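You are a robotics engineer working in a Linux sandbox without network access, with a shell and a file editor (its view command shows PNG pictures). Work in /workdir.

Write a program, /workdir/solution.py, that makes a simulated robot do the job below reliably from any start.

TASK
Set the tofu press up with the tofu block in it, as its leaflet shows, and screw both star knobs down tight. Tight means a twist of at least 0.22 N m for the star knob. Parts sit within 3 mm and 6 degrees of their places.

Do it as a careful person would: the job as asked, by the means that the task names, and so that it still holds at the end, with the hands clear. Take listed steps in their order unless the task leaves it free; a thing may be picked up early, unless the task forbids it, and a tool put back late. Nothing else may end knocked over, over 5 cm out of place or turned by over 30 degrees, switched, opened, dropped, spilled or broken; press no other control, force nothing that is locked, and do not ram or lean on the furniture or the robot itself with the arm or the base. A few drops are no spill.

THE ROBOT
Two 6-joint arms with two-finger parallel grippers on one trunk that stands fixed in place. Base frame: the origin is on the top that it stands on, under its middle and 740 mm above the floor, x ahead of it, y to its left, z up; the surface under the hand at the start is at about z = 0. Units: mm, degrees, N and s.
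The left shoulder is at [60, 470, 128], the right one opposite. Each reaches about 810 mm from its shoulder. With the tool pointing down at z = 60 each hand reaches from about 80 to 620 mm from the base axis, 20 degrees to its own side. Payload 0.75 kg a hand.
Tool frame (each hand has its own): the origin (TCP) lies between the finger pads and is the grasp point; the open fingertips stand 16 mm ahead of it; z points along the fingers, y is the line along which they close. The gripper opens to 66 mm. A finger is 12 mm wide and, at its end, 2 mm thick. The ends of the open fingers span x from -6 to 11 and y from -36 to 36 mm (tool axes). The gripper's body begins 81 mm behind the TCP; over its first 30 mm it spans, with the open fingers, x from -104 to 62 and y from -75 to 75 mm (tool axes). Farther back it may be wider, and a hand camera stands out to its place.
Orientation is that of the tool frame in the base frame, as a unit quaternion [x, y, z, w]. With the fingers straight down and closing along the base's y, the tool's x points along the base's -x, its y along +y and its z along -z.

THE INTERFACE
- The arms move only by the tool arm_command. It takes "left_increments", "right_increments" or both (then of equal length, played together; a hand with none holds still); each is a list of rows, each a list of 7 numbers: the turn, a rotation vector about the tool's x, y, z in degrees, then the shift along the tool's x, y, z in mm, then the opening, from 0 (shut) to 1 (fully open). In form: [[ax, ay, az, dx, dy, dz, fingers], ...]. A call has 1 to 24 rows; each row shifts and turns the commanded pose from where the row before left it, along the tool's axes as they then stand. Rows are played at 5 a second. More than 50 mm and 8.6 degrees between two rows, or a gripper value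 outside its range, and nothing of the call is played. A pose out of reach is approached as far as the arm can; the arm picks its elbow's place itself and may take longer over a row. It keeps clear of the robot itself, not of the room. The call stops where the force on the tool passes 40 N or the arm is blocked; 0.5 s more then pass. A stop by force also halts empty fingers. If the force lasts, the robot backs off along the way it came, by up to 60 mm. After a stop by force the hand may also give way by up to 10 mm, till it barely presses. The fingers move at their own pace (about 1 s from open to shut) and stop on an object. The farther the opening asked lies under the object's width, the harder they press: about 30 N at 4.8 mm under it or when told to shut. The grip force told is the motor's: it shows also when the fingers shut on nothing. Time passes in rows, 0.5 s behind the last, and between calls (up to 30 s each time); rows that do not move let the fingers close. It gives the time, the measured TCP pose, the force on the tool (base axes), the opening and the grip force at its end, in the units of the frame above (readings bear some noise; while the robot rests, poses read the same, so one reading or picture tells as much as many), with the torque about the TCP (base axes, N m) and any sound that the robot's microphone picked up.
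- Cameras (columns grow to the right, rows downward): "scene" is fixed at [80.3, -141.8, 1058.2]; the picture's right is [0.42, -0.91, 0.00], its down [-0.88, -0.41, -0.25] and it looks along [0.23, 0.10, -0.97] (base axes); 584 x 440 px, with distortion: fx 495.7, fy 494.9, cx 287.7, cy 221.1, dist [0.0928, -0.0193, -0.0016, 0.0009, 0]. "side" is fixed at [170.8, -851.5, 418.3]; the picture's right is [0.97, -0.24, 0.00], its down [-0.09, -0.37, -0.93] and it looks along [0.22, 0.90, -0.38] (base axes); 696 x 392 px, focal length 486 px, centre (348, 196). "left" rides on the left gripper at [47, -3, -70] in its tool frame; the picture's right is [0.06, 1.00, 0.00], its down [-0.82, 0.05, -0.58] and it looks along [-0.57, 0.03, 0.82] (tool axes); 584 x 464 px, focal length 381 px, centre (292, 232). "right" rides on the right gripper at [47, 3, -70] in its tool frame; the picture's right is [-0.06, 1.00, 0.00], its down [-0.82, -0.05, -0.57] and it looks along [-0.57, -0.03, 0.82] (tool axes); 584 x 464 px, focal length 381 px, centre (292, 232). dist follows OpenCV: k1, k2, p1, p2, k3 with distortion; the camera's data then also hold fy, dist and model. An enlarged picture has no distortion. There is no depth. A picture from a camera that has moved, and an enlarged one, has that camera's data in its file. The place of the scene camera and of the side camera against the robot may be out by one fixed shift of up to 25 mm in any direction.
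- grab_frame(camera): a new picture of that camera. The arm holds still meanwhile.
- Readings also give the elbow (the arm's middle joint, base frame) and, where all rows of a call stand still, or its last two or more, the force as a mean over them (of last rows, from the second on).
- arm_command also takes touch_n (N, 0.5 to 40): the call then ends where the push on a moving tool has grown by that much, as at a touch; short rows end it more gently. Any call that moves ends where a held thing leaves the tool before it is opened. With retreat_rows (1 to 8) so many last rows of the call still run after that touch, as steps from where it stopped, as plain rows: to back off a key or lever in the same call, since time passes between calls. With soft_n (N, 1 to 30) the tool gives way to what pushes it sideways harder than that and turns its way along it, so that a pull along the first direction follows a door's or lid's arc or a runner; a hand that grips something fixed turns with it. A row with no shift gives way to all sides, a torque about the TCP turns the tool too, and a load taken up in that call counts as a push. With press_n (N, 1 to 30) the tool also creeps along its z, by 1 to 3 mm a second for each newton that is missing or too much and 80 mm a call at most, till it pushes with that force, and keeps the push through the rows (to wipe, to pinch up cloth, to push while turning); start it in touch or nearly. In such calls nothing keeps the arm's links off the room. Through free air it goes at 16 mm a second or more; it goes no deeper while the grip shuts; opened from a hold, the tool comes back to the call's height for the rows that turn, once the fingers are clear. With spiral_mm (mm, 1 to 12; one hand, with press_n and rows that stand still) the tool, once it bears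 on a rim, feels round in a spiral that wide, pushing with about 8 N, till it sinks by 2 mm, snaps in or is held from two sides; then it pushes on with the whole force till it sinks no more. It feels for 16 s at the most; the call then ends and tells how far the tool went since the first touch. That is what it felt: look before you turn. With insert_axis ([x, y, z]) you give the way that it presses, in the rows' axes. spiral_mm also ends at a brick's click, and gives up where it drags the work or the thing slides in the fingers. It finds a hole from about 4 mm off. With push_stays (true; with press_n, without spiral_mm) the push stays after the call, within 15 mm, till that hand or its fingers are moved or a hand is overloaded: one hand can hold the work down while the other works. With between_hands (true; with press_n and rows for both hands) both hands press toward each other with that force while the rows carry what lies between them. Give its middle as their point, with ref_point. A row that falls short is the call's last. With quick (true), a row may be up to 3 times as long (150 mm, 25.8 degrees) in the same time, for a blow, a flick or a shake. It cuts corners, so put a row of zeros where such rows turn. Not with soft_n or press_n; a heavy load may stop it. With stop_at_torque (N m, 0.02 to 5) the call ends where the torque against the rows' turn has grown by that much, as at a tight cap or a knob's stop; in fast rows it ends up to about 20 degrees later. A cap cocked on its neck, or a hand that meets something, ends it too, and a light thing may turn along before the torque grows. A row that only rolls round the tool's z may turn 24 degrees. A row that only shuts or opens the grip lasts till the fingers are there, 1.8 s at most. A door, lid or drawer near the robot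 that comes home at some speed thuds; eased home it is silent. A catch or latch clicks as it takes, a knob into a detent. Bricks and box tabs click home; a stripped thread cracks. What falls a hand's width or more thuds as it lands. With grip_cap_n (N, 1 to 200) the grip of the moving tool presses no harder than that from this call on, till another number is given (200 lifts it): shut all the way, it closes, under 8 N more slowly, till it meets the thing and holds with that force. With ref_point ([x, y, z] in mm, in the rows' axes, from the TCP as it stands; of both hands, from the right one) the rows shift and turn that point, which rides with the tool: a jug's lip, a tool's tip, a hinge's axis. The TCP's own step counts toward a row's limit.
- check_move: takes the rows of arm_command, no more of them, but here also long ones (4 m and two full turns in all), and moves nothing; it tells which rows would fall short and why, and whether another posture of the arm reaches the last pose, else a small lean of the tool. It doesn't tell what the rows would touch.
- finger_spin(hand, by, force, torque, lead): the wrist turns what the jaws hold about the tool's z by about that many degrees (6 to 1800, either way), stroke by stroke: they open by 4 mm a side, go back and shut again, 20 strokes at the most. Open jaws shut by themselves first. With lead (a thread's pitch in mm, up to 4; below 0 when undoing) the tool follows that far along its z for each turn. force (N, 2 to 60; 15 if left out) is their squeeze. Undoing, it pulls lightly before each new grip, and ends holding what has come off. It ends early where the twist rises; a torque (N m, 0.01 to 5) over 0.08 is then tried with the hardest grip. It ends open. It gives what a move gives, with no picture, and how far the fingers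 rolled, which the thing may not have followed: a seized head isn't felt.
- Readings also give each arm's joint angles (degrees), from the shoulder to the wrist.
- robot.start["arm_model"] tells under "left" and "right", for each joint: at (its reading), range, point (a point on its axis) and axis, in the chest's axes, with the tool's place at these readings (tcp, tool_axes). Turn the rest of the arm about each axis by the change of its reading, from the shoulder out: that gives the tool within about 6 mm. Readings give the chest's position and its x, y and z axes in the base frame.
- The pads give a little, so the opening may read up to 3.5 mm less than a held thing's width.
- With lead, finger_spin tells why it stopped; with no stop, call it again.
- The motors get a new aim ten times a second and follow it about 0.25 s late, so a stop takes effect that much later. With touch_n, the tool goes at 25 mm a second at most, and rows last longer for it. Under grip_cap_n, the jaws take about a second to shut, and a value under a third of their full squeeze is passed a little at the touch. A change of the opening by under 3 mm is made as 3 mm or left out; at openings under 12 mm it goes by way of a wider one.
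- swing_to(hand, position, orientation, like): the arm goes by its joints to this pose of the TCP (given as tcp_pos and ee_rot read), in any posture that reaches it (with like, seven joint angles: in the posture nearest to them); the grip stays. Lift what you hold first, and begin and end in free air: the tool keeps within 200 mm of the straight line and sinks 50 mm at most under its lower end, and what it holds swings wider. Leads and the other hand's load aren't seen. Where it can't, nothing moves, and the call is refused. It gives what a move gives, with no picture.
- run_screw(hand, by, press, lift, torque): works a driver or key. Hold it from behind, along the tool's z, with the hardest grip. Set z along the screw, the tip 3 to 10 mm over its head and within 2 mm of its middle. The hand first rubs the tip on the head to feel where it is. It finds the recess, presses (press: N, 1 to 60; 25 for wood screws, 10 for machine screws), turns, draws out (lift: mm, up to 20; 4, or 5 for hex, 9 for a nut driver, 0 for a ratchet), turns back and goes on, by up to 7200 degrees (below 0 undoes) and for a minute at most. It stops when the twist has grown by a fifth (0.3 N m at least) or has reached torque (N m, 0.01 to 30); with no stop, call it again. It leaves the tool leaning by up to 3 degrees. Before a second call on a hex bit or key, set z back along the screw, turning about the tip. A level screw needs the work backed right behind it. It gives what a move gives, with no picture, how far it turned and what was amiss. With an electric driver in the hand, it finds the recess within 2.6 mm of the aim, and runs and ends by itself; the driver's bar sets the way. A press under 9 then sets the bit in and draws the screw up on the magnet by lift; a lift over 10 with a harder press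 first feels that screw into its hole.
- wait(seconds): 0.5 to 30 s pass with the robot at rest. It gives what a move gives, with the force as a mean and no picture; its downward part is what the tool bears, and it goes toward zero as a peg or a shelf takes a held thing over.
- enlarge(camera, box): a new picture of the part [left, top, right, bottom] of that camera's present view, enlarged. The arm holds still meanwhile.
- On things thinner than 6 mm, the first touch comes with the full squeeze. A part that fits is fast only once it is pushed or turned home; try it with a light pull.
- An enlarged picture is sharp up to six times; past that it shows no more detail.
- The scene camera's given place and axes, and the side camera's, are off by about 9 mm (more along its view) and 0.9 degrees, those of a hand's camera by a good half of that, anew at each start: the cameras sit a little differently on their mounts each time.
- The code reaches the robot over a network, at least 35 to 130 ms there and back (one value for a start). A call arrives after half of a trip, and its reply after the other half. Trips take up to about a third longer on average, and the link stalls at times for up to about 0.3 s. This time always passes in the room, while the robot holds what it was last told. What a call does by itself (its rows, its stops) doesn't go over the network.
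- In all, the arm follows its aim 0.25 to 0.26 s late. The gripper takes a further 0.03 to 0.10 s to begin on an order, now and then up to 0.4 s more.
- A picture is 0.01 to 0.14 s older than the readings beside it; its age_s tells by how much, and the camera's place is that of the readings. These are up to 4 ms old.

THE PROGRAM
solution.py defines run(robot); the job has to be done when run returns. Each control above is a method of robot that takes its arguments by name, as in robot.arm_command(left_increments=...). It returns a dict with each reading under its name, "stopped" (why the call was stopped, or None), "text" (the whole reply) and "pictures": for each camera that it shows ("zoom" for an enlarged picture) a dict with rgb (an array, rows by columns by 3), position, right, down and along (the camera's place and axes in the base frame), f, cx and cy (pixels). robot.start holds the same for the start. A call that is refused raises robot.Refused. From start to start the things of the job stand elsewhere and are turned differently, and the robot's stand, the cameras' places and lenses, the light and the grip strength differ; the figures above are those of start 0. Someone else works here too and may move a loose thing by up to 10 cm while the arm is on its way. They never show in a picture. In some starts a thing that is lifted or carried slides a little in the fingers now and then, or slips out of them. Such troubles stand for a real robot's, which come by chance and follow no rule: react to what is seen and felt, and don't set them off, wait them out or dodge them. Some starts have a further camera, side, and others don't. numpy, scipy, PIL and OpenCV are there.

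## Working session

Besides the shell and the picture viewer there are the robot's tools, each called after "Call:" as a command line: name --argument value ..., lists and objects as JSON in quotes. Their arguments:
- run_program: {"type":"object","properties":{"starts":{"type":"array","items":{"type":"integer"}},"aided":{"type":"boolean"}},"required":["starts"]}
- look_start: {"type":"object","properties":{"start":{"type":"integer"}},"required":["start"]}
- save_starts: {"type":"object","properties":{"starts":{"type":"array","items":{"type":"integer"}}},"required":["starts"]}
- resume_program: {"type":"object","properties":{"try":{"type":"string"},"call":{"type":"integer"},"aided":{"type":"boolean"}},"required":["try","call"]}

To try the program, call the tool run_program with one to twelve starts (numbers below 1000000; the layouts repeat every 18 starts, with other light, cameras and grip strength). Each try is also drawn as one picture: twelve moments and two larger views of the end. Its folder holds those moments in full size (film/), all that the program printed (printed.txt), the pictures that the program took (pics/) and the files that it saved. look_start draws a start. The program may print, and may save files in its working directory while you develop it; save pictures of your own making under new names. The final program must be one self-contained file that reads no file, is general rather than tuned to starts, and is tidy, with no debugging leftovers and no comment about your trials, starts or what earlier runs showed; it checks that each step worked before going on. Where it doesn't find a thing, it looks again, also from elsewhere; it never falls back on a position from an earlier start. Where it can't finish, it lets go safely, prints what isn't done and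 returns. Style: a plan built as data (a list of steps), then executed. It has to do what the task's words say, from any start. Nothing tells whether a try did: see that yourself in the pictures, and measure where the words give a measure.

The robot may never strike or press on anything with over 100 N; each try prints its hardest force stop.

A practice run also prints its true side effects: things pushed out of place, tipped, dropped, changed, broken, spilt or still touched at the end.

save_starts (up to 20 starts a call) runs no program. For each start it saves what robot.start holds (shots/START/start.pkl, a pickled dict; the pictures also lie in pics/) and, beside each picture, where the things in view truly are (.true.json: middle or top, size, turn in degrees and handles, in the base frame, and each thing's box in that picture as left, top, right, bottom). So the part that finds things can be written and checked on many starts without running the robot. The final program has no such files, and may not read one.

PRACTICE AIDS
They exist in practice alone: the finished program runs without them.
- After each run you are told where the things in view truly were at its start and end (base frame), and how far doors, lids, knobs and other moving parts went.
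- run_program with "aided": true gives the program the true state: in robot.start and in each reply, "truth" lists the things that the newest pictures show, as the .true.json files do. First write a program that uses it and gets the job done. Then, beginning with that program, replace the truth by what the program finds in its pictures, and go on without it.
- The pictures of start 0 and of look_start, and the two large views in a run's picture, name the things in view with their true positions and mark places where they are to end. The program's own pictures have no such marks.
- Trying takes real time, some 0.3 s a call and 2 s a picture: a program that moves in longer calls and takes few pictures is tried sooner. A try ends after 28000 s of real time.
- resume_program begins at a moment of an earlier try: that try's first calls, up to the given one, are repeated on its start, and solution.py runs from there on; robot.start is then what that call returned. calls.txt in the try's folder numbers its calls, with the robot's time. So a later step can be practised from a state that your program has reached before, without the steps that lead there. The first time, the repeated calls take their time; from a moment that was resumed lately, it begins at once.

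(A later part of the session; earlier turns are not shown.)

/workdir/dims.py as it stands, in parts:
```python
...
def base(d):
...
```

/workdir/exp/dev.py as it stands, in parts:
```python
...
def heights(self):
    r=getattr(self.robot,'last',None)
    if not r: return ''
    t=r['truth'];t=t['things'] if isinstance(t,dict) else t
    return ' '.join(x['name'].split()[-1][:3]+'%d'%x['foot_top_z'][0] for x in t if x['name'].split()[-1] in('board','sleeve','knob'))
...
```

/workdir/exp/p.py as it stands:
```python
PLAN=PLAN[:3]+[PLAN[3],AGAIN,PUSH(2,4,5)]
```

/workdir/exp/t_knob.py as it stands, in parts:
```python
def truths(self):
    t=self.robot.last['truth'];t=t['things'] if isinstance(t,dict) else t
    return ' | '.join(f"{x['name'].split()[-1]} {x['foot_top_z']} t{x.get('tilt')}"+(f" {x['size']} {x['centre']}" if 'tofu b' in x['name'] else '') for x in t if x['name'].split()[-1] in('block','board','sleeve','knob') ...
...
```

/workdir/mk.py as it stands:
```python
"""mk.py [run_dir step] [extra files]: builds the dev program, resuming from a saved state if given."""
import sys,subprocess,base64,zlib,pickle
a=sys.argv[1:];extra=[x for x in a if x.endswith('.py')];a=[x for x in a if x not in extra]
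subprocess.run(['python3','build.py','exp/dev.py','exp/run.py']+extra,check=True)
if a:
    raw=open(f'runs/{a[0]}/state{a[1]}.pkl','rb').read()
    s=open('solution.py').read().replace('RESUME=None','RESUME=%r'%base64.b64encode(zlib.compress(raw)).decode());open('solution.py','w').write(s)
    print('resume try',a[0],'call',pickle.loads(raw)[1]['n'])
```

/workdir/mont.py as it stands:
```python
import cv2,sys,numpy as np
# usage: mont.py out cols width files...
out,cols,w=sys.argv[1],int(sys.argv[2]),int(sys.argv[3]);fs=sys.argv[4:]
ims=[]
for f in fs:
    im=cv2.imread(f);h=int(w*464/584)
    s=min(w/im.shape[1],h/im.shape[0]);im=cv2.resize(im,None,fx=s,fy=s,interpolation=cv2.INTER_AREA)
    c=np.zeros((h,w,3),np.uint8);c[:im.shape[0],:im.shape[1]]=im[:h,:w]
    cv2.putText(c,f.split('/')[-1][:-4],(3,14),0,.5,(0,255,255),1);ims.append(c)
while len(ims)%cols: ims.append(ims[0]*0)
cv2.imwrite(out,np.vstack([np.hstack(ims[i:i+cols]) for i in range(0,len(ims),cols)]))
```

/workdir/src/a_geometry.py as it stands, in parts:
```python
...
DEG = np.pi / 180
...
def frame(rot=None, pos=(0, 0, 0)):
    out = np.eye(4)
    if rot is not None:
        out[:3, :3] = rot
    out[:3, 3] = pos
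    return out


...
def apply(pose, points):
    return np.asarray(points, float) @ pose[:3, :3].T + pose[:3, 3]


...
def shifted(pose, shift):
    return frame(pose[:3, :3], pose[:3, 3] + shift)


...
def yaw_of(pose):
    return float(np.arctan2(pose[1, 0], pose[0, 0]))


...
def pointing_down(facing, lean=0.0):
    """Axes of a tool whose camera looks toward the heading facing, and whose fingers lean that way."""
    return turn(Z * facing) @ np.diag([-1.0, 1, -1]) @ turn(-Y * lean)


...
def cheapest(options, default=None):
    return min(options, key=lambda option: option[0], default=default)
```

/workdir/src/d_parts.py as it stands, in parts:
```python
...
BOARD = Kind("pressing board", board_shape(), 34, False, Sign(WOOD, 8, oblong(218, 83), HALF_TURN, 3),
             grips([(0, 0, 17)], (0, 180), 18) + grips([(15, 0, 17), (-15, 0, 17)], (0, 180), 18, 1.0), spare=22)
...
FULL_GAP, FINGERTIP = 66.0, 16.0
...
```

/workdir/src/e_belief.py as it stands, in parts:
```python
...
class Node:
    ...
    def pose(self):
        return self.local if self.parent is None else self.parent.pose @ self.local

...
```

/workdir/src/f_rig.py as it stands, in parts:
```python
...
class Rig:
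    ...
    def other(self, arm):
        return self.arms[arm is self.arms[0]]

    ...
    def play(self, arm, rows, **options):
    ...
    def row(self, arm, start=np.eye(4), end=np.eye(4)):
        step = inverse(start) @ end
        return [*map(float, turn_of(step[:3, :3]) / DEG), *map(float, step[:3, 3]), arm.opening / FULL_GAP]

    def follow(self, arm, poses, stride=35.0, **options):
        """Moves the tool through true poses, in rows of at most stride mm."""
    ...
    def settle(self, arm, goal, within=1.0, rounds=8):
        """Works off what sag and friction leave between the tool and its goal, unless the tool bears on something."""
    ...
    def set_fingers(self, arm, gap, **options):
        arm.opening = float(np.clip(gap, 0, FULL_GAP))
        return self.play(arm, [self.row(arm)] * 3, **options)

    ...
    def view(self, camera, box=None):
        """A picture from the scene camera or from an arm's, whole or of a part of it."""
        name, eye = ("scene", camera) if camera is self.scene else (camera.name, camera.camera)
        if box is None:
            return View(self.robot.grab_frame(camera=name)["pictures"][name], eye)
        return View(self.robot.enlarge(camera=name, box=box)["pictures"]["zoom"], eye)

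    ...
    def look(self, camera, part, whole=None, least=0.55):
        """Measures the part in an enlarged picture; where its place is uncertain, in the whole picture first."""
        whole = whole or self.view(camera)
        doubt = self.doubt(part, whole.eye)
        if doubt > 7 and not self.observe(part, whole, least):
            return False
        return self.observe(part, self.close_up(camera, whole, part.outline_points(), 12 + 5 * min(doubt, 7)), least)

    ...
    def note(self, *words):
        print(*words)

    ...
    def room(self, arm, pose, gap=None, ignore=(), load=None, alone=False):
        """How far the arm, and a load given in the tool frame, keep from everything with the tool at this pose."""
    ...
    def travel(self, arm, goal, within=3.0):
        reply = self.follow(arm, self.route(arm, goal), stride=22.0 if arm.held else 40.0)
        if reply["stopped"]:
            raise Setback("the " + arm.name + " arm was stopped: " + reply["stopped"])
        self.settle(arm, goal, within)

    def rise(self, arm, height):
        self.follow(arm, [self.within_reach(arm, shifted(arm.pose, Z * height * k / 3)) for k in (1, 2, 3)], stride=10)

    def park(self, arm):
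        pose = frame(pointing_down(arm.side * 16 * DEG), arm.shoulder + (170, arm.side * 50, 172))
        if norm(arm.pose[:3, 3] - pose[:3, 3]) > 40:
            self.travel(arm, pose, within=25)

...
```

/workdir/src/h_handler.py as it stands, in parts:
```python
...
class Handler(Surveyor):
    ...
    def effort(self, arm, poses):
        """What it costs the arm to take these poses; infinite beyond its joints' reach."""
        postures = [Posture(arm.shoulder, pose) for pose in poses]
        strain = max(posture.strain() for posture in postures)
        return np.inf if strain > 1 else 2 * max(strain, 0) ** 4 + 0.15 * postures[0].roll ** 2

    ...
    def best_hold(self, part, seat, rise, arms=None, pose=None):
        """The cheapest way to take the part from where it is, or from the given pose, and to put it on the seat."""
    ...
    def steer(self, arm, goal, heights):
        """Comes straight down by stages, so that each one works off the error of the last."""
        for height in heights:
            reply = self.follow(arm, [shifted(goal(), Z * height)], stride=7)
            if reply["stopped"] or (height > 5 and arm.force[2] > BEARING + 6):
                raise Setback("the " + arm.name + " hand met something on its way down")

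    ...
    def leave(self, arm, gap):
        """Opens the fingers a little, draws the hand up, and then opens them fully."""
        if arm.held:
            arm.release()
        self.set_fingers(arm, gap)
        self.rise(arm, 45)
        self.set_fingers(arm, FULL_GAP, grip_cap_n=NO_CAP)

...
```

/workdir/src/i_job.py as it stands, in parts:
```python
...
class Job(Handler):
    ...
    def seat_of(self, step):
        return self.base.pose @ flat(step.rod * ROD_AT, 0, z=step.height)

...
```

```bash
cd /workdir && cat src/c_vision.py; ls pics tmp | head -80; ls runs | tail -20
```

```text
# ---------------------------------------------------------------- fitting shapes to pictures

class Body:
    """A shape at a pose."""

    def __init__(self, shape, pose):
        self.shape, self.pose = shape, pose


def camera_pose(picture):
    axes = np.column_stack([picture["right"], picture["down"], picture["along"]])
    left, _, right = np.linalg.svd(axes)
    return frame(left @ right, picture["position"])


def table_tint(rgb):
    """Colour of the nearly grey pixels, which are mostly table, scaled to a mean of one."""
    pixels = rgb[::4, ::4].reshape(-1, 3).astype(np.float32)
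    level = pixels.mean(1)
    grey = (level > 70) & (level < 215) & (np.ptp(pixels, axis=1) < 0.33 * level)
    if grey.sum() < 50:
        return np.ones(3, np.float32)
    return np.median(pixels[grey] / level[grey, None], axis=0)


class Lens:
    """How a camera, which is anything with a pose, maps the room to pixels."""

    def __init__(self, eye, f, centre, size):
        self.eye, self.f, self.centre, self.size = eye, f, centre, size

    def project(self, points):
        local = apply(inverse(self.eye.pose), points)
        return self.f * local[..., :2] / np.maximum(local[..., 2:], 1.0) + self.centre

    def rays(self, pixels):
        flat_rays = (np.asarray(pixels, float) - self.centre) / self.f
        return np.concatenate([flat_rays, np.ones_like(flat_rays[..., :1])], -1) @ self.eye.pose[:3, :3].T

    def on_level(self, pixels, z):
        rays, origin = self.rays(pixels), self.eye.pose[:3, 3]
        return origin + rays * (z - origin[2]) / np.minimum(rays[..., 2:], -1e-3)

    def inside(self, pixels, margin=0.0):
        return np.all((pixels >= margin) & (pixels <= self.size - 1 - margin), axis=-1)


class View(Lens):
    """A picture without distortion, white balanced, and the camera that took it."""

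    def __init__(self, picture, eye):
        rgb = np.ascontiguousarray(picture["rgb"])
        super().__init__(eye, float(picture["f"]), np.array([picture["cx"], picture["cy"]], float) - 0.5,
                         np.array(rgb.shape[1::-1]))
        if picture.get("dist") is not None and np.any(picture["dist"]):
            cx, cy = self.centre
            lens = np.array([[self.f, 0, cx], [0, picture.get("fy", self.f), cy], [0, 0, 1]])
            rgb = cv2.undistort(rgb, lens, np.array(picture["dist"], float), None,
                                np.array([[self.f, 0, cx], [0, self.f, cy], [0, 0, 1]]))
        self.tint = table_tint(rgb)
        self.rgb = rgb.astype(np.float32) / self.tint.astype(np.float32)
        red, green, blue = cv2.split(self.rgb)
        self.grey = (red + green + blue) / 3
        self.channels = cv2.merge([self.grey, 0.7 * (red - blue), 0.9 * (green - (red + blue) / 2)])
        self.smooth = cv2.GaussianBlur(self.channels, (0, 0), 0.8)
        self.cache = {}

    def mask(self, look):
        """How much each pixel looks like a material, from 0 to 1."""
        if look not in self.cache:
            red, green, blue = cv2.split(cv2.GaussianBlur(self.rgb, (0, 0), 0.8))
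            grey = (red + green + blue) / 3
            if look == WOOD:
                value = np.minimum(((red - blue) / (grey + 20) - 0.3) / 0.2, (red - green) / (grey + 20) / 0.1)
            elif look == GREEN:
                value = ((green - np.maximum(red, blue)) / (grey + 20) - 0.1) / 0.15
            elif look == BRIGHT:
                value = (np.minimum(green, blue * 1.2) - 90) / 140
            else:
                value = (105 - np.maximum(np.maximum(red, green), blue)) / 45
            self.cache[look] = value.clip(0, 1)
        return self.cache[look]

    def response(self, look, blur):
        """For 16 outward directions, how near each pixel lies to such an edge; also the maps' pixel size."""
        if (look, blur) not in self.cache:
            cell = max(1, int(blur / 1.5))
            angles = np.arange(16) * np.pi / 8

            def shrink(image):
                return cv2.GaussianBlur(image, (0, 0), blur)[::cell, ::cell]

            if look == ANY:
                smooth = cv2.GaussianBlur(self.channels, (0, 0), 1.2)
                gx, gy = (cv2.Sobel(smooth, cv2.CV_32F, 1 - k, k, scale=1 / 8) for k in (0, 1))
                xx, yy, xy = (gx * gx).sum(2), (gy * gy).sum(2), (gx * gy).sum(2)
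                weight = 1 / (xx + yy + 16) * np.sqrt(blur / 2 + 0.5)
                cos, sin = shrink((xx - yy) * weight), shrink(2 * xy * weight)
                maps = [cos * np.cos(2 * a) + sin * np.sin(2 * a) for a in angles]
            else:
                smooth = shrink(self.mask(look)) * (2.5 * blur / cell)
                gx, gy = (cv2.Sobel(smooth, cv2.CV_32F, 1 - k, k, scale=1 / 8) for k in (0, 1))
                maps = [-gx * np.cos(a) - gy * np.sin(a) for a in angles]
            maps = np.pad(np.array(maps, np.float32).clip(0, 1), ((0, 0), (1, 1), (1, 1)), constant_values=0.1)
            self.cache[look, blur] = maps, cell
        return self.cache[look, blur]


class Outline:
    """The edge points of a body that a view should show, with their pixels and how these move with the body."""

    def __init__(self, view, body, others=(), pitch=6.0):
        rows, eye = body.shape.rows, apply(inverse(body.pose), view.eye.pose[:3, 3])
        sight = eye - rows[:, 0:3]
        distance = np.linalg.norm(sight, axis=1)
        sight = sight / distance[:, None]
        facing_a, facing_b = (sight * rows[:, 6:9]).sum(1), (sight * rows[:, 9:12]).sum(1)
        border = facing_a * facing_b < 0
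        crease = (facing_a > 0.12) & (facing_b > 0.12) & (rows[:, 15] > 0)
        across = np.cross(rows[:, 3:6], sight)
        share = (rows[:, 14] * np.linalg.norm(across, axis=1) * view.f / distance / pitch).clip(0, 1) * (border | crease)
        keep = np.diff(np.floor(np.r_[0.5, np.cumsum(share) + 0.5])) > 0
        rows, border, across = rows[keep], border[keep], unit(across[keep])
        middle = unit(rows[:, 6:9] + rows[:, 9:12])
        across *= np.where((across * middle).sum(1) < 0, -1, 1)[:, None]
        local = rows[:, 0:3] + rows[:, 12:13] * np.where(border[:, None], across, middle)
        points = apply(body.pose, local)
        pixels = view.project(points)
        keep = view.inside(pixels, 4) & (apply(inverse(view.eye.pose), points)[:, 2] > 20)
        for other in (body, *others):
            back = inverse(other.pose)
            keep[keep] = ~hidden(apply(back, points[keep]), apply(back, view.eye.pose[:3, 3]), other.shape.solids)
        self.view, self.body = view, body
        self.points, self.pixels, self.rows = points[keep], pixels[keep], rows[keep]
        self.border = border[keep]
        self.looks = np.where(self.border, self.rows[:, 13], ANY).astype(int)
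        seen = apply(inverse(view.eye.pose), self.points)
        gain = np.zeros((len(seen), 2, 3))
        gain[:, 0, 0] = gain[:, 1, 1] = 1
        gain[:, :, 2] = -seen[:, :2] / seen[:, 2:]
        self.gain = (gain * (view.f / seen[:, 2])[:, None, None]) @ view.eye.pose[:3, :3].T
        tangent, outward = (np.einsum("nij,nj->ni", self.gain, v @ body.pose[:3, :3].T)
                            for v in (self.rows[:, 3:6], across[keep]))
        self.tangents = unit(tangent)
        self.normals = self.tangents[:, ::-1] * [1, -1]
        self.normals *= np.where((self.normals * outward).sum(1) < 0, -1, 1)[:, None]

    def __len__(self):
        return len(self.points)

    def motion(self):
        """Pixel shift of each point for a small step of the body."""
        arm = (self.points - self.body.pose[:3, 3])[:, None, :]
        return np.concatenate([np.cross(arm, self.gain), self.gain], axis=2)

    def blur(self, reach):
        """How many mm a point that lies reach from the body's origin would stay uncertain after a fit."""
        jacobian = np.einsum("ni,nij->nj", self.normals, self.motion()) / ([reach] * 3 + [1] * 3)
        return float(np.sqrt(np.trace(np.linalg.inv(jacobian.T @ jacobian / 4 + np.eye(6) / 25))))

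    def measure(self, reach):
        """Finds up to four edges across each point: their offsets in pixels and their strengths."""
        span = max(reach, 9) + 2
        steps = np.arange(-span, span + 1, dtype=np.float32)
        spots = [((self.pixels + side * self.tangents)[:, None] + steps[:, None] * self.normals[:, None])
                 .astype(np.float32) for side in (0.0, -2.0, 2.0)]
        profile = sum(cv2.remap(self.view.smooth, s, None, cv2.INTER_CUBIC, borderMode=cv2.BORDER_REPLICATE)
                      for s in spots) / 3
        slope = np.linalg.norm(profile[:, 2:] - profile[:, :-2], axis=2) / 2
        grain = 2.0 + 2.5 * np.percentile(slope, 35, axis=1, keepdims=True).clip(0, 3)
        before, here, after = slope[:, :-2], slope[:, 1:-1], slope[:, 2:]
        peaks = np.where((here > before) & (here >= after) & (np.abs(steps[2:-2]) <= reach), here, 0)
        strengths = peaks ** 2 / (peaks ** 2 + grain ** 2) * np.sqrt(peaks / (here.max(1, keepdims=True) + 1e-6))
        self.telling = np.zeros(len(self), bool)
        for look in {WOOD, GREEN, DARK} & set(self.looks):
            material = cv2.remap(self.view.mask(look), spots[0], None, cv2.INTER_LINEAR, borderMode=cv2.BORDER_REPLICATE)
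            drop = (material[:, :-4] - material[:, 4:]).clip(0, 0.6) / 0.6
            telling = (self.looks == look) & (drop.max(1) > 0.6)
            strengths[telling] = (drop * (0.3 + strengths) * (peaks > 0))[telling].clip(0, 1)
            self.telling |= telling
        best = np.argsort(-strengths, axis=1)[:, :4]
        bend = np.minimum(before - 2 * here + after, -1e-6)
        self.offsets = np.take_along_axis(steps[2:-2] + (0.5 * (before - after) / bend).clip(-0.5, 0.5), best, 1)
        self.strengths = np.take_along_axis(strengths, best, 1)

    def agreement(self, within=1.5):
        """For each point, whether the picture has an edge there."""
        self.measure(int(within) + 2)
        return ((np.abs(self.offsets) < within) & (self.strengths > 0.2)).any(1)


def search(body, views, others, cov, blurs, seed=0):
    """Moves the body, by about as much as cov allows, to where its outlines best meet the pictures' edges."""
    random = np.random.default_rng(seed)
    start, information = body.pose, np.linalg.inv(cov)
    for blur in blurs:
        outlines = [o for o in (Outline(view, body, others, 8) for view in views) if len(o)]
        count = sum(map(len, outlines))
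        if count < 8:
            return
        thin = count // 200 + 1
        groups = []
        for o in outlines:
            bins = np.round(np.arctan2(o.normals[:, 1], o.normals[:, 0]) * 8 / np.pi).astype(int) % 16
            jacobian = o.motion()
            for look in {ANY, *o.looks}:
                pick = np.flatnonzero((o.looks == look) | (look == ANY))[::thin]
                maps, cell = o.view.response(look, blur)
                weight = min(1.0, 4 / blur) if look == ANY else 1.0
                groups.append((maps, bins[pick, None], o.pixels[pick] / cell + 1.5, jacobian[pick] / cell, weight))
        total = sum(len(g[1]) * g[4] for g in groups)
        mean, so_far = np.zeros(6), step_between(start, body.pose)
        for _ in range(5):
            steps = random.standard_normal((600, 6)) @ np.linalg.cholesky(cov + 1e-14 * np.eye(6)).T + mean
            steps[0] = mean
            scores = -0.003 * (((steps + so_far) @ information) * (steps + so_far)).sum(1)
            for maps, bins, pixels, jacobian, weight in groups:
                spots = (pixels[:, :, None] + jacobian @ steps.T).astype(np.int32)
                scores += maps[bins, spots[:, 1].clip(0, maps.shape[1] - 1),
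                               spots[:, 0].clip(0, maps.shape[2] - 1)].sum(0) * weight / total
            elite = steps[np.argsort(-scores)[:30]]
            mean = elite[:10].mean(0)
            cov = 0.15 * cov + 1.2 * (elite - mean).T @ (elite - mean) / len(elite)
        body.pose = moved(body.pose, mean)
        cov = 2 * cov + 0.004 * np.linalg.inv(information)


def refine(body, views, others, expected, cov, widths):
    """Fits the body to the edges near its outlines and gives the covariance that is left."""
    normal = prior = np.linalg.inv(cov)
    for width in widths:
        outlines = [o for o in (Outline(view, body, others) for view in views) if len(o)]
        if not outlines:
            break
        for o in outlines:
            o.measure(int(2.5 * width) + 1)
        jacobian = np.vstack([np.einsum("ni,nij->nj", o.normals, o.motion()) for o in outlines])
        offsets, strengths = np.vstack([o.offsets for o in outlines]), np.vstack([o.strengths for o in outlines])
        trust = np.concatenate([np.where(o.telling, 1.0, np.where(o.border, 1.0, 0.4) * min(1.0, 1.5 / width))
                                for o in outlines])[:, None] / np.clip(width, 2, 3) ** 2
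        pull, step = prior @ step_between(body.pose, expected), np.zeros(6)
        for _ in range(6):
            likely = strengths * np.exp(-0.5 * ((offsets - (jacobian @ step)[:, None]) / width) ** 2)
            weights = likely / (likely.sum(1, keepdims=True) + 0.15) * trust
            normal = prior + jacobian.T @ (jacobian * weights.sum(1)[:, None])
            step = np.linalg.solve(normal, pull + jacobian.T @ (weights * offsets).sum(1))
        body.pose = moved(body.pose, step)
    return np.linalg.inv(normal)


def support(body, views, others):
    """The share of the outline points that lie on an edge, and how many points there are."""
    outlines = [Outline(view, body, others) for view in views]
    hits = np.concatenate([np.zeros(0, bool)] + [o.agreement() for o in outlines if len(o)])
    return (float(hits.mean()) if len(hits) else 0.0), len(hits)


class Fit:
    """The best match of a shape to the views, given where it is expected and how surely; near narrows the search."""

    def __init__(self, shape, expected, cov, views, others=(), tries=2, near=None):
        self.expected, self.prior, near = expected, cov, cov if near is None else near
        self.pose, self.cov, self.share, self.count, self.surprise = expected, cov, 0.0, 0, 0.0
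        outlines = [o for o in (Outline(view, Body(shape, expected), others, 12) for view in views) if len(o)]
        if not outlines:
            return
        motion = np.vstack([o.motion() for o in outlines])
        best = -np.inf

        def doubt(spread_of_pose):
            return np.sqrt(np.einsum("nij,jk,nik->n", motion, spread_of_pose, motion).mean() / 2)

        scopes = [None] * int(min(doubt(cov), doubt(near)) < 12) + [cov] * int(doubt(cov) < 0.8 * doubt(near)) + [near] * tries
        for seed, scope in enumerate(scopes):
            body = Body(shape, expected)
            if scope is not None:
                blurs = [blur for blur in (24, 12, 6) if doubt(scope) > 0.9 * blur] + [3]
                search(body, views, others, 2 * scope, blurs[seed == len(scopes) - 1:] or blurs, seed)
            fitted = refine(body, views, others, expected, cov, (4, 2.5, 1.5, 1.0))
            share, count = support(body, views, others)
            step = step_between(expected, body.pose)
            surprise = float(step @ np.linalg.solve(cov, step))
            merit = share * count / (count + 15) - 0.003 * surprise
            if merit > best:
                best, self.pose, self.cov = merit, body.pose, fitted
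                self.share, self.count, self.surprise = share, count, surprise
            if self.share > 0.8 and self.surprise < 15:
                break


def sightings(view, look, level, outline, angles, cell, area, count):
    """Poses at which a level outline of this look shows best in the view, as (score, pose), the best first."""
    border = np.array(list(itertools.product((0, view.size[0]), (0, view.size[1]))))
    corners = view.on_level(border, level)[:, :2]
    low, high = np.maximum(corners.min(0), area[0]), np.minimum(corners.max(0), area[1])
    if np.any(high - low < 20 * cell):
        return []
    xs, ys = np.meshgrid(*(np.arange(a, b, cell) for a, b in zip(low, high)))
    pixels = view.project(np.dstack([xs, ys, np.full_like(xs, level)])).astype(np.float32)
    material = 1 - np.log(view.grey.clip(0) + 25) / 2 if look == ANY else view.mask(look)
    chart = cv2.remap(material.astype(np.float32), pixels, None, cv2.INTER_LINEAR, borderMode=cv2.BORDER_REPLICATE)
    chart = cv2.GaussianBlur(chart, (0, 0), 1.1)
    slopes = [cv2.Sobel(chart, cv2.CV_32F, 1 - k, k, scale=1 / 8) for k in (0, 1)]
    weight = view.inside(pixels, 3) / np.sqrt(slopes[0] ** 2 + slopes[1] ** 2 + 0.035 ** 2)
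    slopes = [(slope * weight).astype(np.float32) for slope in slopes]
    points, normals = outline
    half = int(np.linalg.norm(points, axis=1).max() / cell) + 2
    best, best_angle = np.full(chart.shape, -1.0), np.zeros(chart.shape)
    for angle in angles:
        rot = turn(Z * angle)[:2, :2]
        spots = np.round(points @ rot.T / cell).astype(int) + half
        score = 0
        for slope, inward in zip(slopes, -rot @ normals.T):
            kernel = np.zeros((2 * half + 1, 2 * half + 1), np.float32)
            np.add.at(kernel, (spots[:, 1], spots[:, 0]), inward / len(points))
            score = score + cv2.filter2D(slope, -1, kernel, borderType=cv2.BORDER_CONSTANT)
        best_angle[score > best] = angle
        best = np.maximum(best, score)
    found = []
    for _ in range(count):
        at = np.unravel_index(best.argmax(), best.shape)
        found.append((float(best[at]), flat(xs[at], ys[at], best_angle[at], level)))
        best[np.hypot(xs - xs[at], ys - ys[at]) < 18] = -1
    return found


def oblong(length, width):
    """Points along the sides of a rectangle, with their outward normals."""
    sides = [((s, k * width / 2), (0, k)) for s in np.arange(2 - length / 2, length / 2 - 1) for k in (1, -1)]
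    sides += [((k * length / 2, s), (k, 0)) for s in np.arange(2 - width / 2, width / 2 - 1) for k in (1, -1)]
    return np.array(sides, float).swapaxes(0, 1)


def circle(radius):
    normals = np.array([heading(a)[:2] for a in np.arange(48) * np.pi / 24])
    return radius * normals, normals
pics:

tmp:
a.jpg
a.png
b.png
cal.pkl
cal_b.pkl
d.pkl
m.png
m0.png
m1.png
o1.txt
plan0.txt
plan1.txt
plan10.txt
plan11.txt
plan12.txt
plan13.txt
plan14.txt
plan15.txt
plan16.txt
plan17.txt
plan2.txt
plan3.txt
plan4.txt
plan5.txt
plan6.txt
plan7.txt
plan8.txt
plan9.txt
s18.jpg
s18.txt
s19.jpg
s19.txt
s20.jpg
s20.txt
s21.jpg
s21.txt
s23.jpg
s23.txt
s24.jpg
s24.txt
s25.jpg
s25.txt
s26.jpg
s26.txt
s27.jpg
s27.txt
s28.jpg
s28.txt
s29.jpg
s29.txt
s30.jpg
s30.txt
v.py
026_start11
027_start11
028_start11
029_start34
029_start35
029_start36
029_start37
030_start35
031_start35
032_start35
033_start36
034_start36
035_start35
036_start35
037_start36
038_start36
039_start36
040_start36
041_start35
042_start36
```

```bash
cd /workdir && ls runs | head -30; ls runs/001* runs/002* 2>/dev/null | head -60; cat shots/0/pics/000_scene.true.json | head -c 3500
```

```text
002_start0
003_start0
004_start0
005_start0
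005_start14
005_start22
005_start7
006_start1
006_start5
007_start1
008_start1
009_start1
010_start10
011_start10
012_start14
012_start2
012_start3
012_start7
013_start18
013_start19
013_start20
013_start21
013_start23
013_start24
013_start25
013_start26
013_start27
013_start28
013_start29
013_start30
runs/002_start0:
calls.txt
film
film.png
pics
printed.txt
solution.py
{"time_s": 0.0, "things": [{"name": "press base", "centre": [406.0, 10.0, 66.0], "size": [224.0, 140.0, 133.0], "yaw": -83.0, "tilt": 0, "foot_top_z": [0.0, 133.0], "box": [235, 150, 348, 239]}, {"name": "drip pan", "centre": [366.0, 241.0, 11.0], "size": [140.0, 104.0, 22.0], "yaw": -105.0, "tilt": 0, "foot_top_z": [0.0, 22.0], "box": [150, 131, 221, 173]}, {"name": "draining grid", "centre": [153.0, 69.0, 19.0], "size": [128.0, 88.0, 38.0], "yaw": -53.0, "tilt": 0, "foot_top_z": [0.0, 38.0], "box": [180, 260, 248, 313]}, {"name": "tofu block", "centre": [410.0, 428.0, 25.0], "size": [98.0, 56.0, 42.0], "yaw": -78.0, "tilt": 0, "foot_top_z": [4.0, 46.0], "box": [95, 95, 150, 134]}, {"name": "pressing board", "centre": [441.0, -236.0, 17.0], "size": [216.0, 80.0, 34.0], "yaw": -85.0, "tilt": 0, "foot_top_z": [0.0, 34.0], "box": [347, 193, 418, 236]}, {"name": "steel collar", "centre": [252.0, -123.0, 4.0], "size": [30.0, 29.0, 8.0], "yaw": 68.0, "tilt": 0, "foot_top_z": [0.0, 8.0], "box": [309, 276, 324, 290]}, {"name": "spacer sleeve", "centre": [647.0, -235.0, 12.0], "size": [20.0, 19.0, 24.0], "yaw": -127.0, "tilt": 0, "foot_top_z": [0.0, 24.0], "box": [429, 139, 441, 152]}, {"name": "steel collar", "centre": [179.0, -302.0, 4.0], "size": [30.0, 29.0, 8.0], "yaw": -48.0, "tilt": 0, "foot_top_z": [0.0, 8.0], "box": [374, 344, 390, 361]}, {"name": "spacer sleeve", "centre": [275.0, -51.0, 12.0], "size":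 [20.0, 19.0, 24.0], "yaw": -139.0, "tilt": 0, "foot_top_z": [0.0, 24.0], "box": [285, 252, 295, 263]}, {"name": "star knob", "centre": [323.0, -210.0, 11.0], "size": [38.0, 37.0, 21.0], "yaw": -86.0, "tilt": 0, "foot_top_z": [0.0, 21.0], "box": [359, 262, 377, 278]}, {"name": "star knob", "centre": [381.0, -415.0, 11.0], "size": [38.0, 37.0, 21.0], "yaw": -90.0, "tilt": 0, "foot_top_z": [0.0, 21.0]}, {"name": "tofu press leaflet", "centre": [613.0, 43.0, 133.0], "size": [420.0, 193.0, 265.0], "yaw": -90.0, "tilt": 0, "foot_top_z": [0.0, 265.0], "box": [215, -4, 446, 184]}]}
```

```bash
cd /workdir && ls runs/002_start0/pics runs/003_start0/pics | head -70
```

```text
runs/002_start0/pics:
000_left.json
000_left.png
000_right.json
000_right.png
000_scene.json
000_scene.png
000_side.json
000_side.png
001_zoom.json
001_zoom.png
002_zoom.json
002_zoom.png
003_zoom.json
003_zoom.png
005_scene.json
005_scene.png
006_zoom.json
006_zoom.png
007_zoom.json
007_zoom.png
008_zoom.json
008_zoom.png
009_zoom.json
009_zoom.png
010_zoom.json
010_zoom.png
011_zoom.json
011_zoom.png

runs/003_start0/pics:
000_left.json
000_left.png
000_right.json
000_right.png
000_scene.json
000_scene.png
000_side.json
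000_side.png
001_zoom.json
001_zoom.png
```

```bash
cd /workdir && python3 mont.py tmp/m.png 3 520 runs/002_start0/pics/00[1236789]_zoom.png runs/002_start0/pics/01[01]_zoom.png
```

```text
(no output)
```

View /workdir/tmp/m.png

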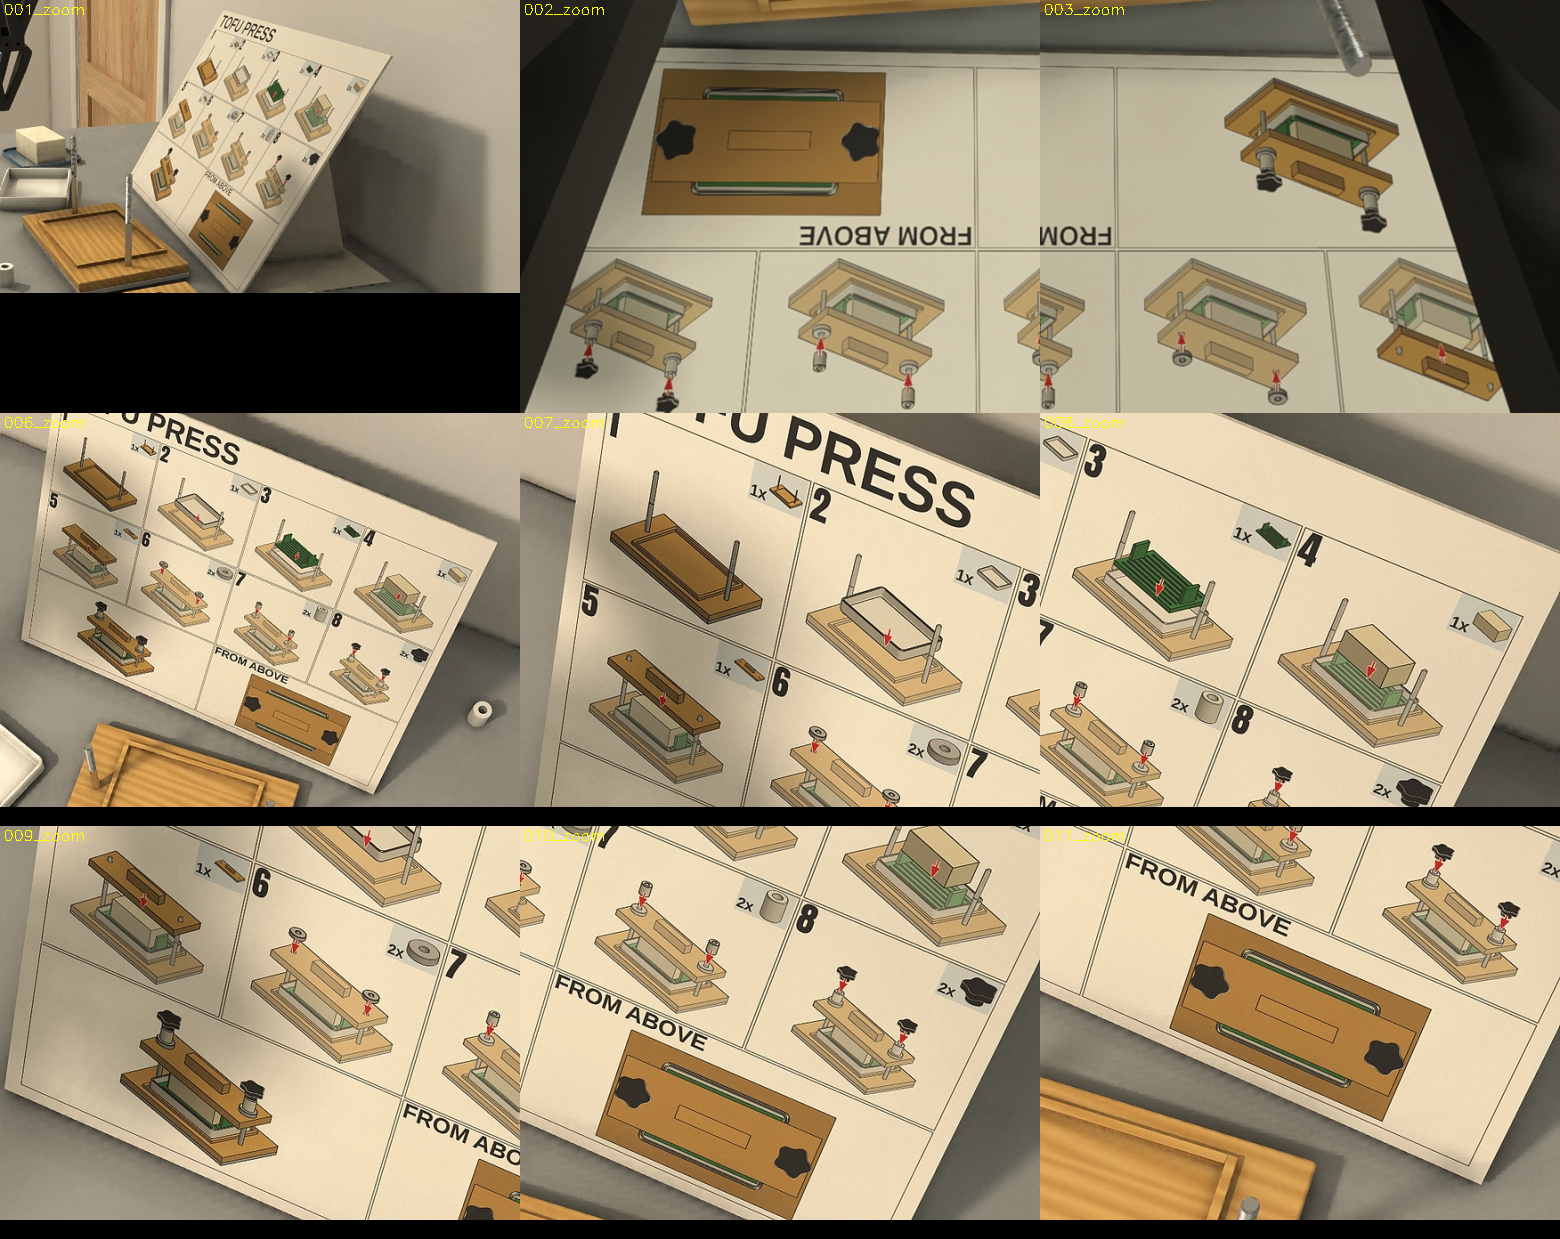

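```bash
cd /workdir && echo 'PLAN=PLAN[:12]+[PLAN[12],PLAN[13],L,BACK(12,8),L,PLAN[13],L,BACK(13,1),L]' > exp/p.py && python3 mk.py 029_start35 12 exp/t_knob.py exp/p.py
```

```text
resume try 029_start35 call 901
```

Call:
resume_program --try "029_start35" --call 901 --aided true

```text
start 35: the program ran to its end; ended at 1648 s after 354 calls; force stops 0; side effects: none; picture: runs/043_start35/film.png
truly, at the start (base frame, mm): press base middle [259.0, 63.0, 66.0], turned -102.0 degrees; drip pan middle [378.0, 320.0, 11.0], turned -83.0 degrees; draining grid middle [136.0, 286.0, 19.0], turned 105.0 degrees; tofu block middle [269.0, 482.0, 25.0], turned -93.0 degrees; pressing board middle [414.0, -257.0, 17.0], turned 20.0 degrees; steel collar middle [391.0, 194.0, 4.0], turned 145.0 degrees; spacer sleeve middle [325.0, -426.0, 12.0], turned -127.0 degrees; steel collar middle [70.0, -253.0, 4.0], turned -120.0 degrees; spacer sleeve middle [419.0, 82.0, 12.0], turned -175.0 degrees; star knob middle [311.0, -120.0, 11.0], turned -144.0 degrees; star knob middle [239.0, -215.0, 11.0], turned 53.0 degrees; tofu press leaflet middle [576.0, 65.0, 133.0], turned -90.0 degrees
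truly, at the end (base frame, mm): press base middle [255.0, 65.0, 66.0], turned -100.0 degrees; drip pan middle [256.0, 65.0, 31.0], turned -100.0 degrees; draining grid middle [256.0, 66.0, 43.0], turned 80.0 degrees; tofu block middle [256.0, 64.0, 53.0], turned 80.0 degrees; pressing board middle [255.0, 65.0, 91.0], turned 80.0 degrees; steel collar middle [270.0, 154.0, 92.0], turned 106.0 degrees; spacer sleeve middle [240.0, -23.0, 108.0], turned -53.0 degrees; steel collar middle [240.0, -23.0, 92.0], turned -150.0 degrees; spacer sleeve middle [270.0, 153.0, 108.0], turned -165.0 degrees; star knob middle [271.0, 154.0, 133.0], turned -125.0 degrees; star knob middle [240.0, -24.0, 131.0], turned -82.0 degrees; tofu dish middle [269.0, 481.0, 5.0], turned -93.0 degrees; salt pot middle [257.0, -740.0, 21.0], turned -90.0 degrees; juice glass middle [347.0, -740.0, 43.0], turned -90.0 degrees; oil cruet middle [367.0, -840.0, 46.0], turned -90.0 degrees
```

```bash
cd /workdir && ./kl 043_start35 420
```

```text
# == 12 screw the first knob tight call 902 cpu 0
# turned 216 [-0.02]  z 120.5  79.0 boa74 sle96 sle96 kno120 kno121
# turned 215 [-0.08]  z 119.9  78.9 boa73 sle95 sle95 kno119 kno121
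# turned 215 [-0.03]  z 119.4  78.8 boa72 sle94 sle94 kno118 kno121
# turned 216 [-0.08]  z 118.7  78.9 boa72 sle94 sle94 kno118 kno121
# turned 216 [-0.05]  z 117.9  79.2 boa71 sle93 sle93 kno117 kno121
# turned 176 [-0.0, (176.1, -0.26, ''), (176.2, -0.59, '')]  z 116.9  79.8 boa70 sle93 sle92 kno116 kno121
# == 13 screw the second knob tight call 980 cpu 2
# turned 220 [0.3, (211.6, 0.02, ''), (211.8, -0.27, ''), (213.9, -0.27, ''), (215.8, -0.33, ''), (217.6, -0.31, ''), (219.6, -0.34, ''), (219.8, -0.56, '')]  z 120.9  80.0 boa70 sle92 sle92 kno116 kno120
# == 14 look call 1009 cpu 3
# TRUTH block [30.0, 72.0] t0 [98.0, 56.0, 42.0] [256.0, 64.0, 51.0] | board [70.0, 104.0] t0 | sleeve [92.0, 116.0] t0 | sleeve [92.0, 116.0] t0 | knob [116.0, 137.0] t0 | knob [120.0, 141.0] t0
# == 15 back call 1023 cpu 3
# NOTE back [0.05, 0.07, 0.02, 0.06, 0.06] 0.07 boa71 sle93 sle93 kno117 kno120
# NOTE back [0.08, 0.07, 0.07, 0.05, 0.09] 0.0 boa72 sle94 sle94 kno118 kno120
# NOTE back [0.03, 0.0, 0.0, 0.03, 0.05] 0.03 boa72 sle94 sle94 kno118 kno120
# NOTE back [0.06, 0.08, 0.05, 0.06, 0.03] 0.05 boa73 sle95 sle95 kno119 kno120
# NOTE back [0.03, 0.01, 0.07, 0.02, 0.02] 0.02 boa74 sle96 sle96 kno120 kno120
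# NOTE back [0.08, 0.04, 0.03, 0.01, 0.04] 0.0 boa74 sle96 sle96 kno121 kno120
# NOTE back [0.07, 0.06, 0.04, 0.04, 0.07] 0.06 boa74 sle96 sle96 kno121 kno120
# NOTE back [0.03, 0.06, 0.01, 0.06, 0.03] 0.05 boa74 sle96 sle96 kno122 kno120
# == 16 look call 1157 cpu 5
# TRUTH block [32.0, 74.0] t0 [98.0, 56.0, 42.0] [256.0, 64.0, 53.0] | board [74.0, 108.0] t0 | sleeve [96.0, 120.0] t0 | sleeve [96.0, 120.0] t0 | knob [122.0, 143.0] t0 | knob [120.0, 141.0] t0
# == 17 screw the second knob tight call 1172 cpu 5
# turned 2 [0.23, (1.8, -0.04, ''), (2.0, -0.28, ''), (1.9, -0.67, '')]  z 120.0  80.2 boa74 sle96 sle96 kno122 kno120
# == 18 look call 1200 cpu 6
# TRUTH block [32.0, 74.0] t0 [98.0, 56.0, 42.0] [256.0, 64.0, 53.0] | board [74.0, 108.0] t0 | sleeve [96.0, 120.0] t0 | sleeve [96.0, 120.0] t0 | knob [122.0, 143.0] t0 | knob [120.0, 141.0] t0
# == 19 back call 1215 cpu 6
# NOTE back [0.26, 0.06, 0.06, 0.06, 0.05] 0.06 boa74 sle96 sle96 kno122 kno121
# == 20 look call 1240 cpu 6
# TRUTH block [32.0, 74.0] t0 [98.0, 56.0, 42.0] [256.0, 64.0, 53.0] | board [74.0, 108.0] t0 | sleeve [96.0, 120.0] t0 | sleeve [96.0, 120.0] t0 | knob [122.0, 143.0] t0 | knob [121.0, 142.0] t0
```

```bash
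cd /workdir && cat > exp/t_rigid.py <<'EOF'
def quick_push(self,step):
    board=self.seated[BOARD.name,0]
    arm=self.arms[0]
    self.park(self.arms[1])
    poses=[frame(pointing_down(yaw_of(self.base.pose)+f*DEG,l*DEG),apply(board.pose,(0,0,34+16))) for l in(0,10,20) for f in range(0,360,30)]
    goal=cheapest([(self.effort(arm,[p])-0.05*self.room(arm,p,0,[board]),p) for p in poses])[1]
    self.set_fingers(arm,0);self.travel(arm,shifted(goal,Z*45));self.steer(arm,lambda:goal,(20,10,4));self.settle(arm,shifted(goal,Z*3))
    out=[]
    for n in step.height:
        self.play(arm,[self.row(arm)]*12,press_n=n,push_stays=True);self.view(arm);out.append((n,round(float(arm.force[2]),1),truths(self)[:95].replace('[98.0, 56.0, 42.0]','')))
    self.rise(arm,60);self.view(arm);self.note('NOTE push',out[-1],'after',self.heights())
    self.set_fingers(arm,FULL_GAP)
def QP(*ns): return PLAN[0]._replace(action=quick_push,height=ns,words='push')
def relift(self,step):
    height,drop,name=step.height
    board=self.seated[BOARD.name,0];arm=self.arms[name=='right'];self.park(self.other(arm))
    seat=self.seat_of(PLAN[3]);hold=self.best_hold(board,seat,20,arms=[arm])
    goal=lambda: board.pose@hold.local
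    self.travel(arm,shifted(goal(),Z*45));self.look(arm,board);self.set_fingers(arm,40);self.steer(arm,goal,(22,14,8,4,1));self.settle(arm,goal(),rounds=6)
    self.set_fingers(arm,0);g=arm.pose.copy()
    if height:
        for h in np.arange(4,height+1,4): self.follow(arm,[shifted(g,Z*h)],stride=3)
        self.settle(arm,shifted(g,Z*height));self.view(arm);up=self.heights()
        for h in np.arange(height,drop+2,-5): self.follow(arm,[shifted(g,Z*h)],stride=3)
        self.settle(arm,shifted(g,Z*drop));self.view(arm);self.note('NOTE lifted',up,'released at',self.heights(),arm.force)
    self.leave(arm,40)
def RL(h,d,name='left'): return PLAN[3]._replace(action=relift,height=(h,d,name),words='relift %s %s %s'%(h,d,name))
EOF
echo 'PLAN=PLAN[:3]+[PLAN[3],QP(2,4),RL(0,0),QP(2,4),RL(16,0),QP(2,4),RL(16,6),QP(2,4),RL(45,0),QP(2,4),AGAIN,QP(2,4)]' > exp/p.py && python3 mk.py 029_start35 3 exp/t_knob.py exp/t_rigid.py exp/p.py; grep -h "slid\|hold\|== 3\|== 4\|Setback" runs/042_start36/fits.txt runs/038_start36/fits.txt runs/029_start36/fits.txt | head -40 | cut -c1-150
```

```text
resume try 029_start35 call 263
# == 3 put the pressing board on the rods call 196 cpu 0
# hold pressing board right 3.78 [ 0.  0. 17.] 0.0 lean 24 
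#   slid [1.43 0.93 0.12 0.61] [4.  5.1 4. ]
# Setback: the pressing board does not sit right
# hold pressing board left 1.92 [ 0.  0. 17.] 180.0 lean 18 
#   slid [0.16 0.5  0.08 0.12] [-0.8  2.8  3.3]
# == 4 again call 351 cpu 6
# hold pressing board left 1.92 [ 0.  0. 17.] 180.0 lean 18 
#   slid [1.54 0.52 0.04 0.27] [0.3 3.8 7.5]
# == 3 learn call 196 cpu 0
# == 4 put the pressing board on the rods call 198 cpu 0
# hold pressing board right 4.79 [ 0.  0. 17.] 180.0 lean 24 
#   slid [0.43 0.63 0.15 0.28] [ 1.  -1.1  4.4]
# hold drip pan left 2.16 [38.  50.5  8.5] 180.0 lean 0 
# hold draining grid left 4.18 [56.6  0.  19. ] 180.0 lean -12 
# hold tofu block left 1.7 [ 0.  0. 15.] 180.0 lean 6 
# == 3 put the pressing board on the rods call 195 cpu 14
# hold pressing board right 3.78 [ 0.  0. 17.] 0.0 lean 24 
#   slid [1.44 1.35 0.06 0.27] [ 0.8 -1.2 10.2]
# Setback: the pressing board does not sit right
# hold pressing board left 1.92 [ 0.  0. 17.] 180.0 lean 18 
#   slid [0.82 0.78 0.01 0.12] [1.9 0.  4.7]
# == 4 put a steel collar on the first rod call 345 cpu 18
# hold steel collar right 1.25 [0. 0. 1.] 59.99999999999999 lean 6 
#   slid [1.02 1.14 0.   0.16] [-0.5  0.3  0.8]
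# hold steel collar right 0.27 [0. 0. 1.] 59.99999999999999 lean 0 ('relay', array([230.,  30.]))
# hold steel collar left 1.1 [0. 0. 1.] 270.0 lean 0 
#   slid [1.07 1.23 0.   0.3 ] [ 2.9 -3.8 -0.9]
# hold spacer sleeve right 1.68 [0. 0. 7.] 59.99999999999999 lean 6 
#   slid [0.19 0.59 0.   0.12] [ 0.1 -0.1  8.4]
# hold spacer sleeve right 3.44 [0. 0. 7.] 59.99999999999999 lean 30 ('relay', array([260.,   0.]))
# hold spacer sleeve left 1.23 [0. 0. 7.] 239.99999999999997 lean 0 
#   slid [0.38 0.68 0.   0.3 ] [ 1.1 -0.4 10.4]
# hold star knob right 0.58 [0. 0. 8.] 72.0 lean 6 
#   slid [ 0.66 -0.22  0.    0.1 ] [2.9 2.2 9.6]
# hold star knob right 0.16 [0. 0. 8.] 36.0 lean 0 ('relay', array([260.,   0.]))
# hold star knob left 0.24 [0. 0. 8.] 252.0 lean 0 
#   slid [ 0.72 -1.12  0.    0.32] [-1.7  0.4  0.8]
```

Call:
resume_program --try "029_start35" --call 263 --aided true

```text
start 35: the program ran to its end; ended at 708 s after 367 calls; force stops 0; side effects: none; picture: runs/044_start35/film.png
truly, at the start (base frame, mm): press base middle [259.0, 63.0, 66.0], turned -102.0 degrees; drip pan middle [378.0, 320.0, 11.0], turned -83.0 degrees; draining grid middle [136.0, 286.0, 19.0], turned 105.0 degrees; tofu block middle [269.0, 482.0, 25.0], turned -93.0 degrees; pressing board middle [414.0, -257.0, 17.0], turned 20.0 degrees; steel collar middle [391.0, 194.0, 4.0], turned 145.0 degrees; spacer sleeve middle [325.0, -426.0, 12.0], turned -127.0 degrees; steel collar middle [70.0, -253.0, 4.0], turned -120.0 degrees; spacer sleeve middle [419.0, 82.0, 12.0], turned -175.0 degrees; star knob middle [311.0, -120.0, 11.0], turned -144.0 degrees; star knob middle [239.0, -215.0, 11.0], turned 53.0 degrees; tofu press leaflet middle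 [576.0, 65.0, 133.0], turned -90.0 degrees
truly, at the end (base frame, mm): press base middle [259.0, 63.0, 66.0], turned -102.0 degrees; drip pan middle [260.0, 63.0, 31.0], turned -102.0 degrees; draining grid middle [260.0, 64.0, 43.0], turned 79.0 degrees; tofu block middle [260.0, 61.0, 53.0], turned 78.0 degrees; pressing board middle [259.0, 63.0, 91.0], turned 78.0 degrees; steel collar middle [391.0, 194.0, 4.0], turned 145.0 degrees; spacer sleeve middle [325.0, -426.0, 12.0], turned -127.0 degrees; steel collar middle [70.0, -253.0, 4.0], turned -120.0 degrees; spacer sleeve middle [419.0, 82.0, 12.0], turned -175.0 degrees; star knob middle [311.0, -120.0, 11.0], turned -144.0 degrees; star knob middle [239.0, -215.0, 11.0], turned 53.0 degrees; tofu dish middle [269.0, 481.0, 5.0], turned -93.0 degrees; salt pot middle [257.0, -740.0, 21.0], turned -90.0 degrees; juice glass middle [347.0, -740.0, 43.0], turned -90.0 degrees; oil cruet middle [367.0, -840.0, 46.0], turned -90.0 degrees
```

```bash
cd /workdir && ./kl 044_start35 260; grep -h "slid\|hold" runs/044_start35/fits.txt
```

```text
# == 3 put the pressing board on the rods call 264 cpu 1
# Setback: the pressing board is not where it was
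# == 4 push call 352 cpu 5
# NOTE push (4, 5.6, 'block [32.0, 74.0] t0 [260.0, 62.0, 53.0] | board [74.0, 108.0] t0 | sleeve ') after boa74 sle0 sle0 kno0 kno0
# == 5 relift 0 0 left call 374 cpu 5
# == 6 push call 387 cpu 5
# NOTE push (4, 5.2, 'block [32.0, 74.0] t0 [260.0, 62.0, 53.0] | board [74.0, 109.0] t1 | sleeve ') after boa74 sle0 sle0 kno0 kno0
# == 7 relift 16 0 left call 399 cpu 5
# NOTE lifted boa90 sle0 sle0 kno0 kno0 released at boa75 sle0 sle0 kno0 kno0 [ 0. 0.4 -1.1]
# == 8 push call 424 cpu 5
# NOTE push (4, 5.6, 'block [29.0, 71.0] t0 [260.0, 62.0, 50.0] | board [68.0, 102.0] t0 | sleeve ') after boa74 sle0 sle0 kno0 kno0
# == 9 relift 16 6 left call 436 cpu 5
# NOTE lifted boa90 sle0 sle0 kno0 kno0 released at boa78 sle0 sle0 kno0 kno0 [-0.4 1.3 -1.1]
# == 10 push call 465 cpu 6
# NOTE push (4, 4.6, 'block [29.0, 71.0] t0 [260.0, 62.0, 50.0] | board [68.0, 102.0] t0 | sleeve ') after boa74 sle0 sle0 kno0 kno0
# == 11 relift 45 0 left call 478 cpu 6
# NOTE lifted boa118 sle0 sle0 kno0 kno0 released at boa74 sle0 sle0 kno0 kno0 [-1.4 2. 4.4]
# == 12 push call 516 cpu 6
# NOTE push (4, 6.7, 'block [32.0, 74.0] t0 [260.0, 62.0, 53.0] | board [74.0, 109.0] t0 | sleeve ') after boa74 sle0 sle0 kno0 kno0
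# == 13 again call 529 cpu 6
# == 14 push call 615 cpu 9
# NOTE push (4, 4.7, 'block [29.0, 71.0] t0 [260.0, 61.0, 50.0] | board [68.0, 102.0] t0 | sleeve ') after boa74 sle0 sle0 kno0 kno0
# hold pressing board right 1.59 [ 0.  0. 17.] 0.0 lean 12 
# hold pressing board right 1.48 [ 0.  0. 17.] 0.0 lean 12 
#   slid [0.72 0.72 0.08 0.11] [ -3.7 -10.6   2.9]
# hold pressing board left 0.33 [ 0.  0. 17.] 180.0 lean 0 
#   slid [ 0.42 -0.02  0.2   0.45] [ 2.9 -4.9  1.6]
```

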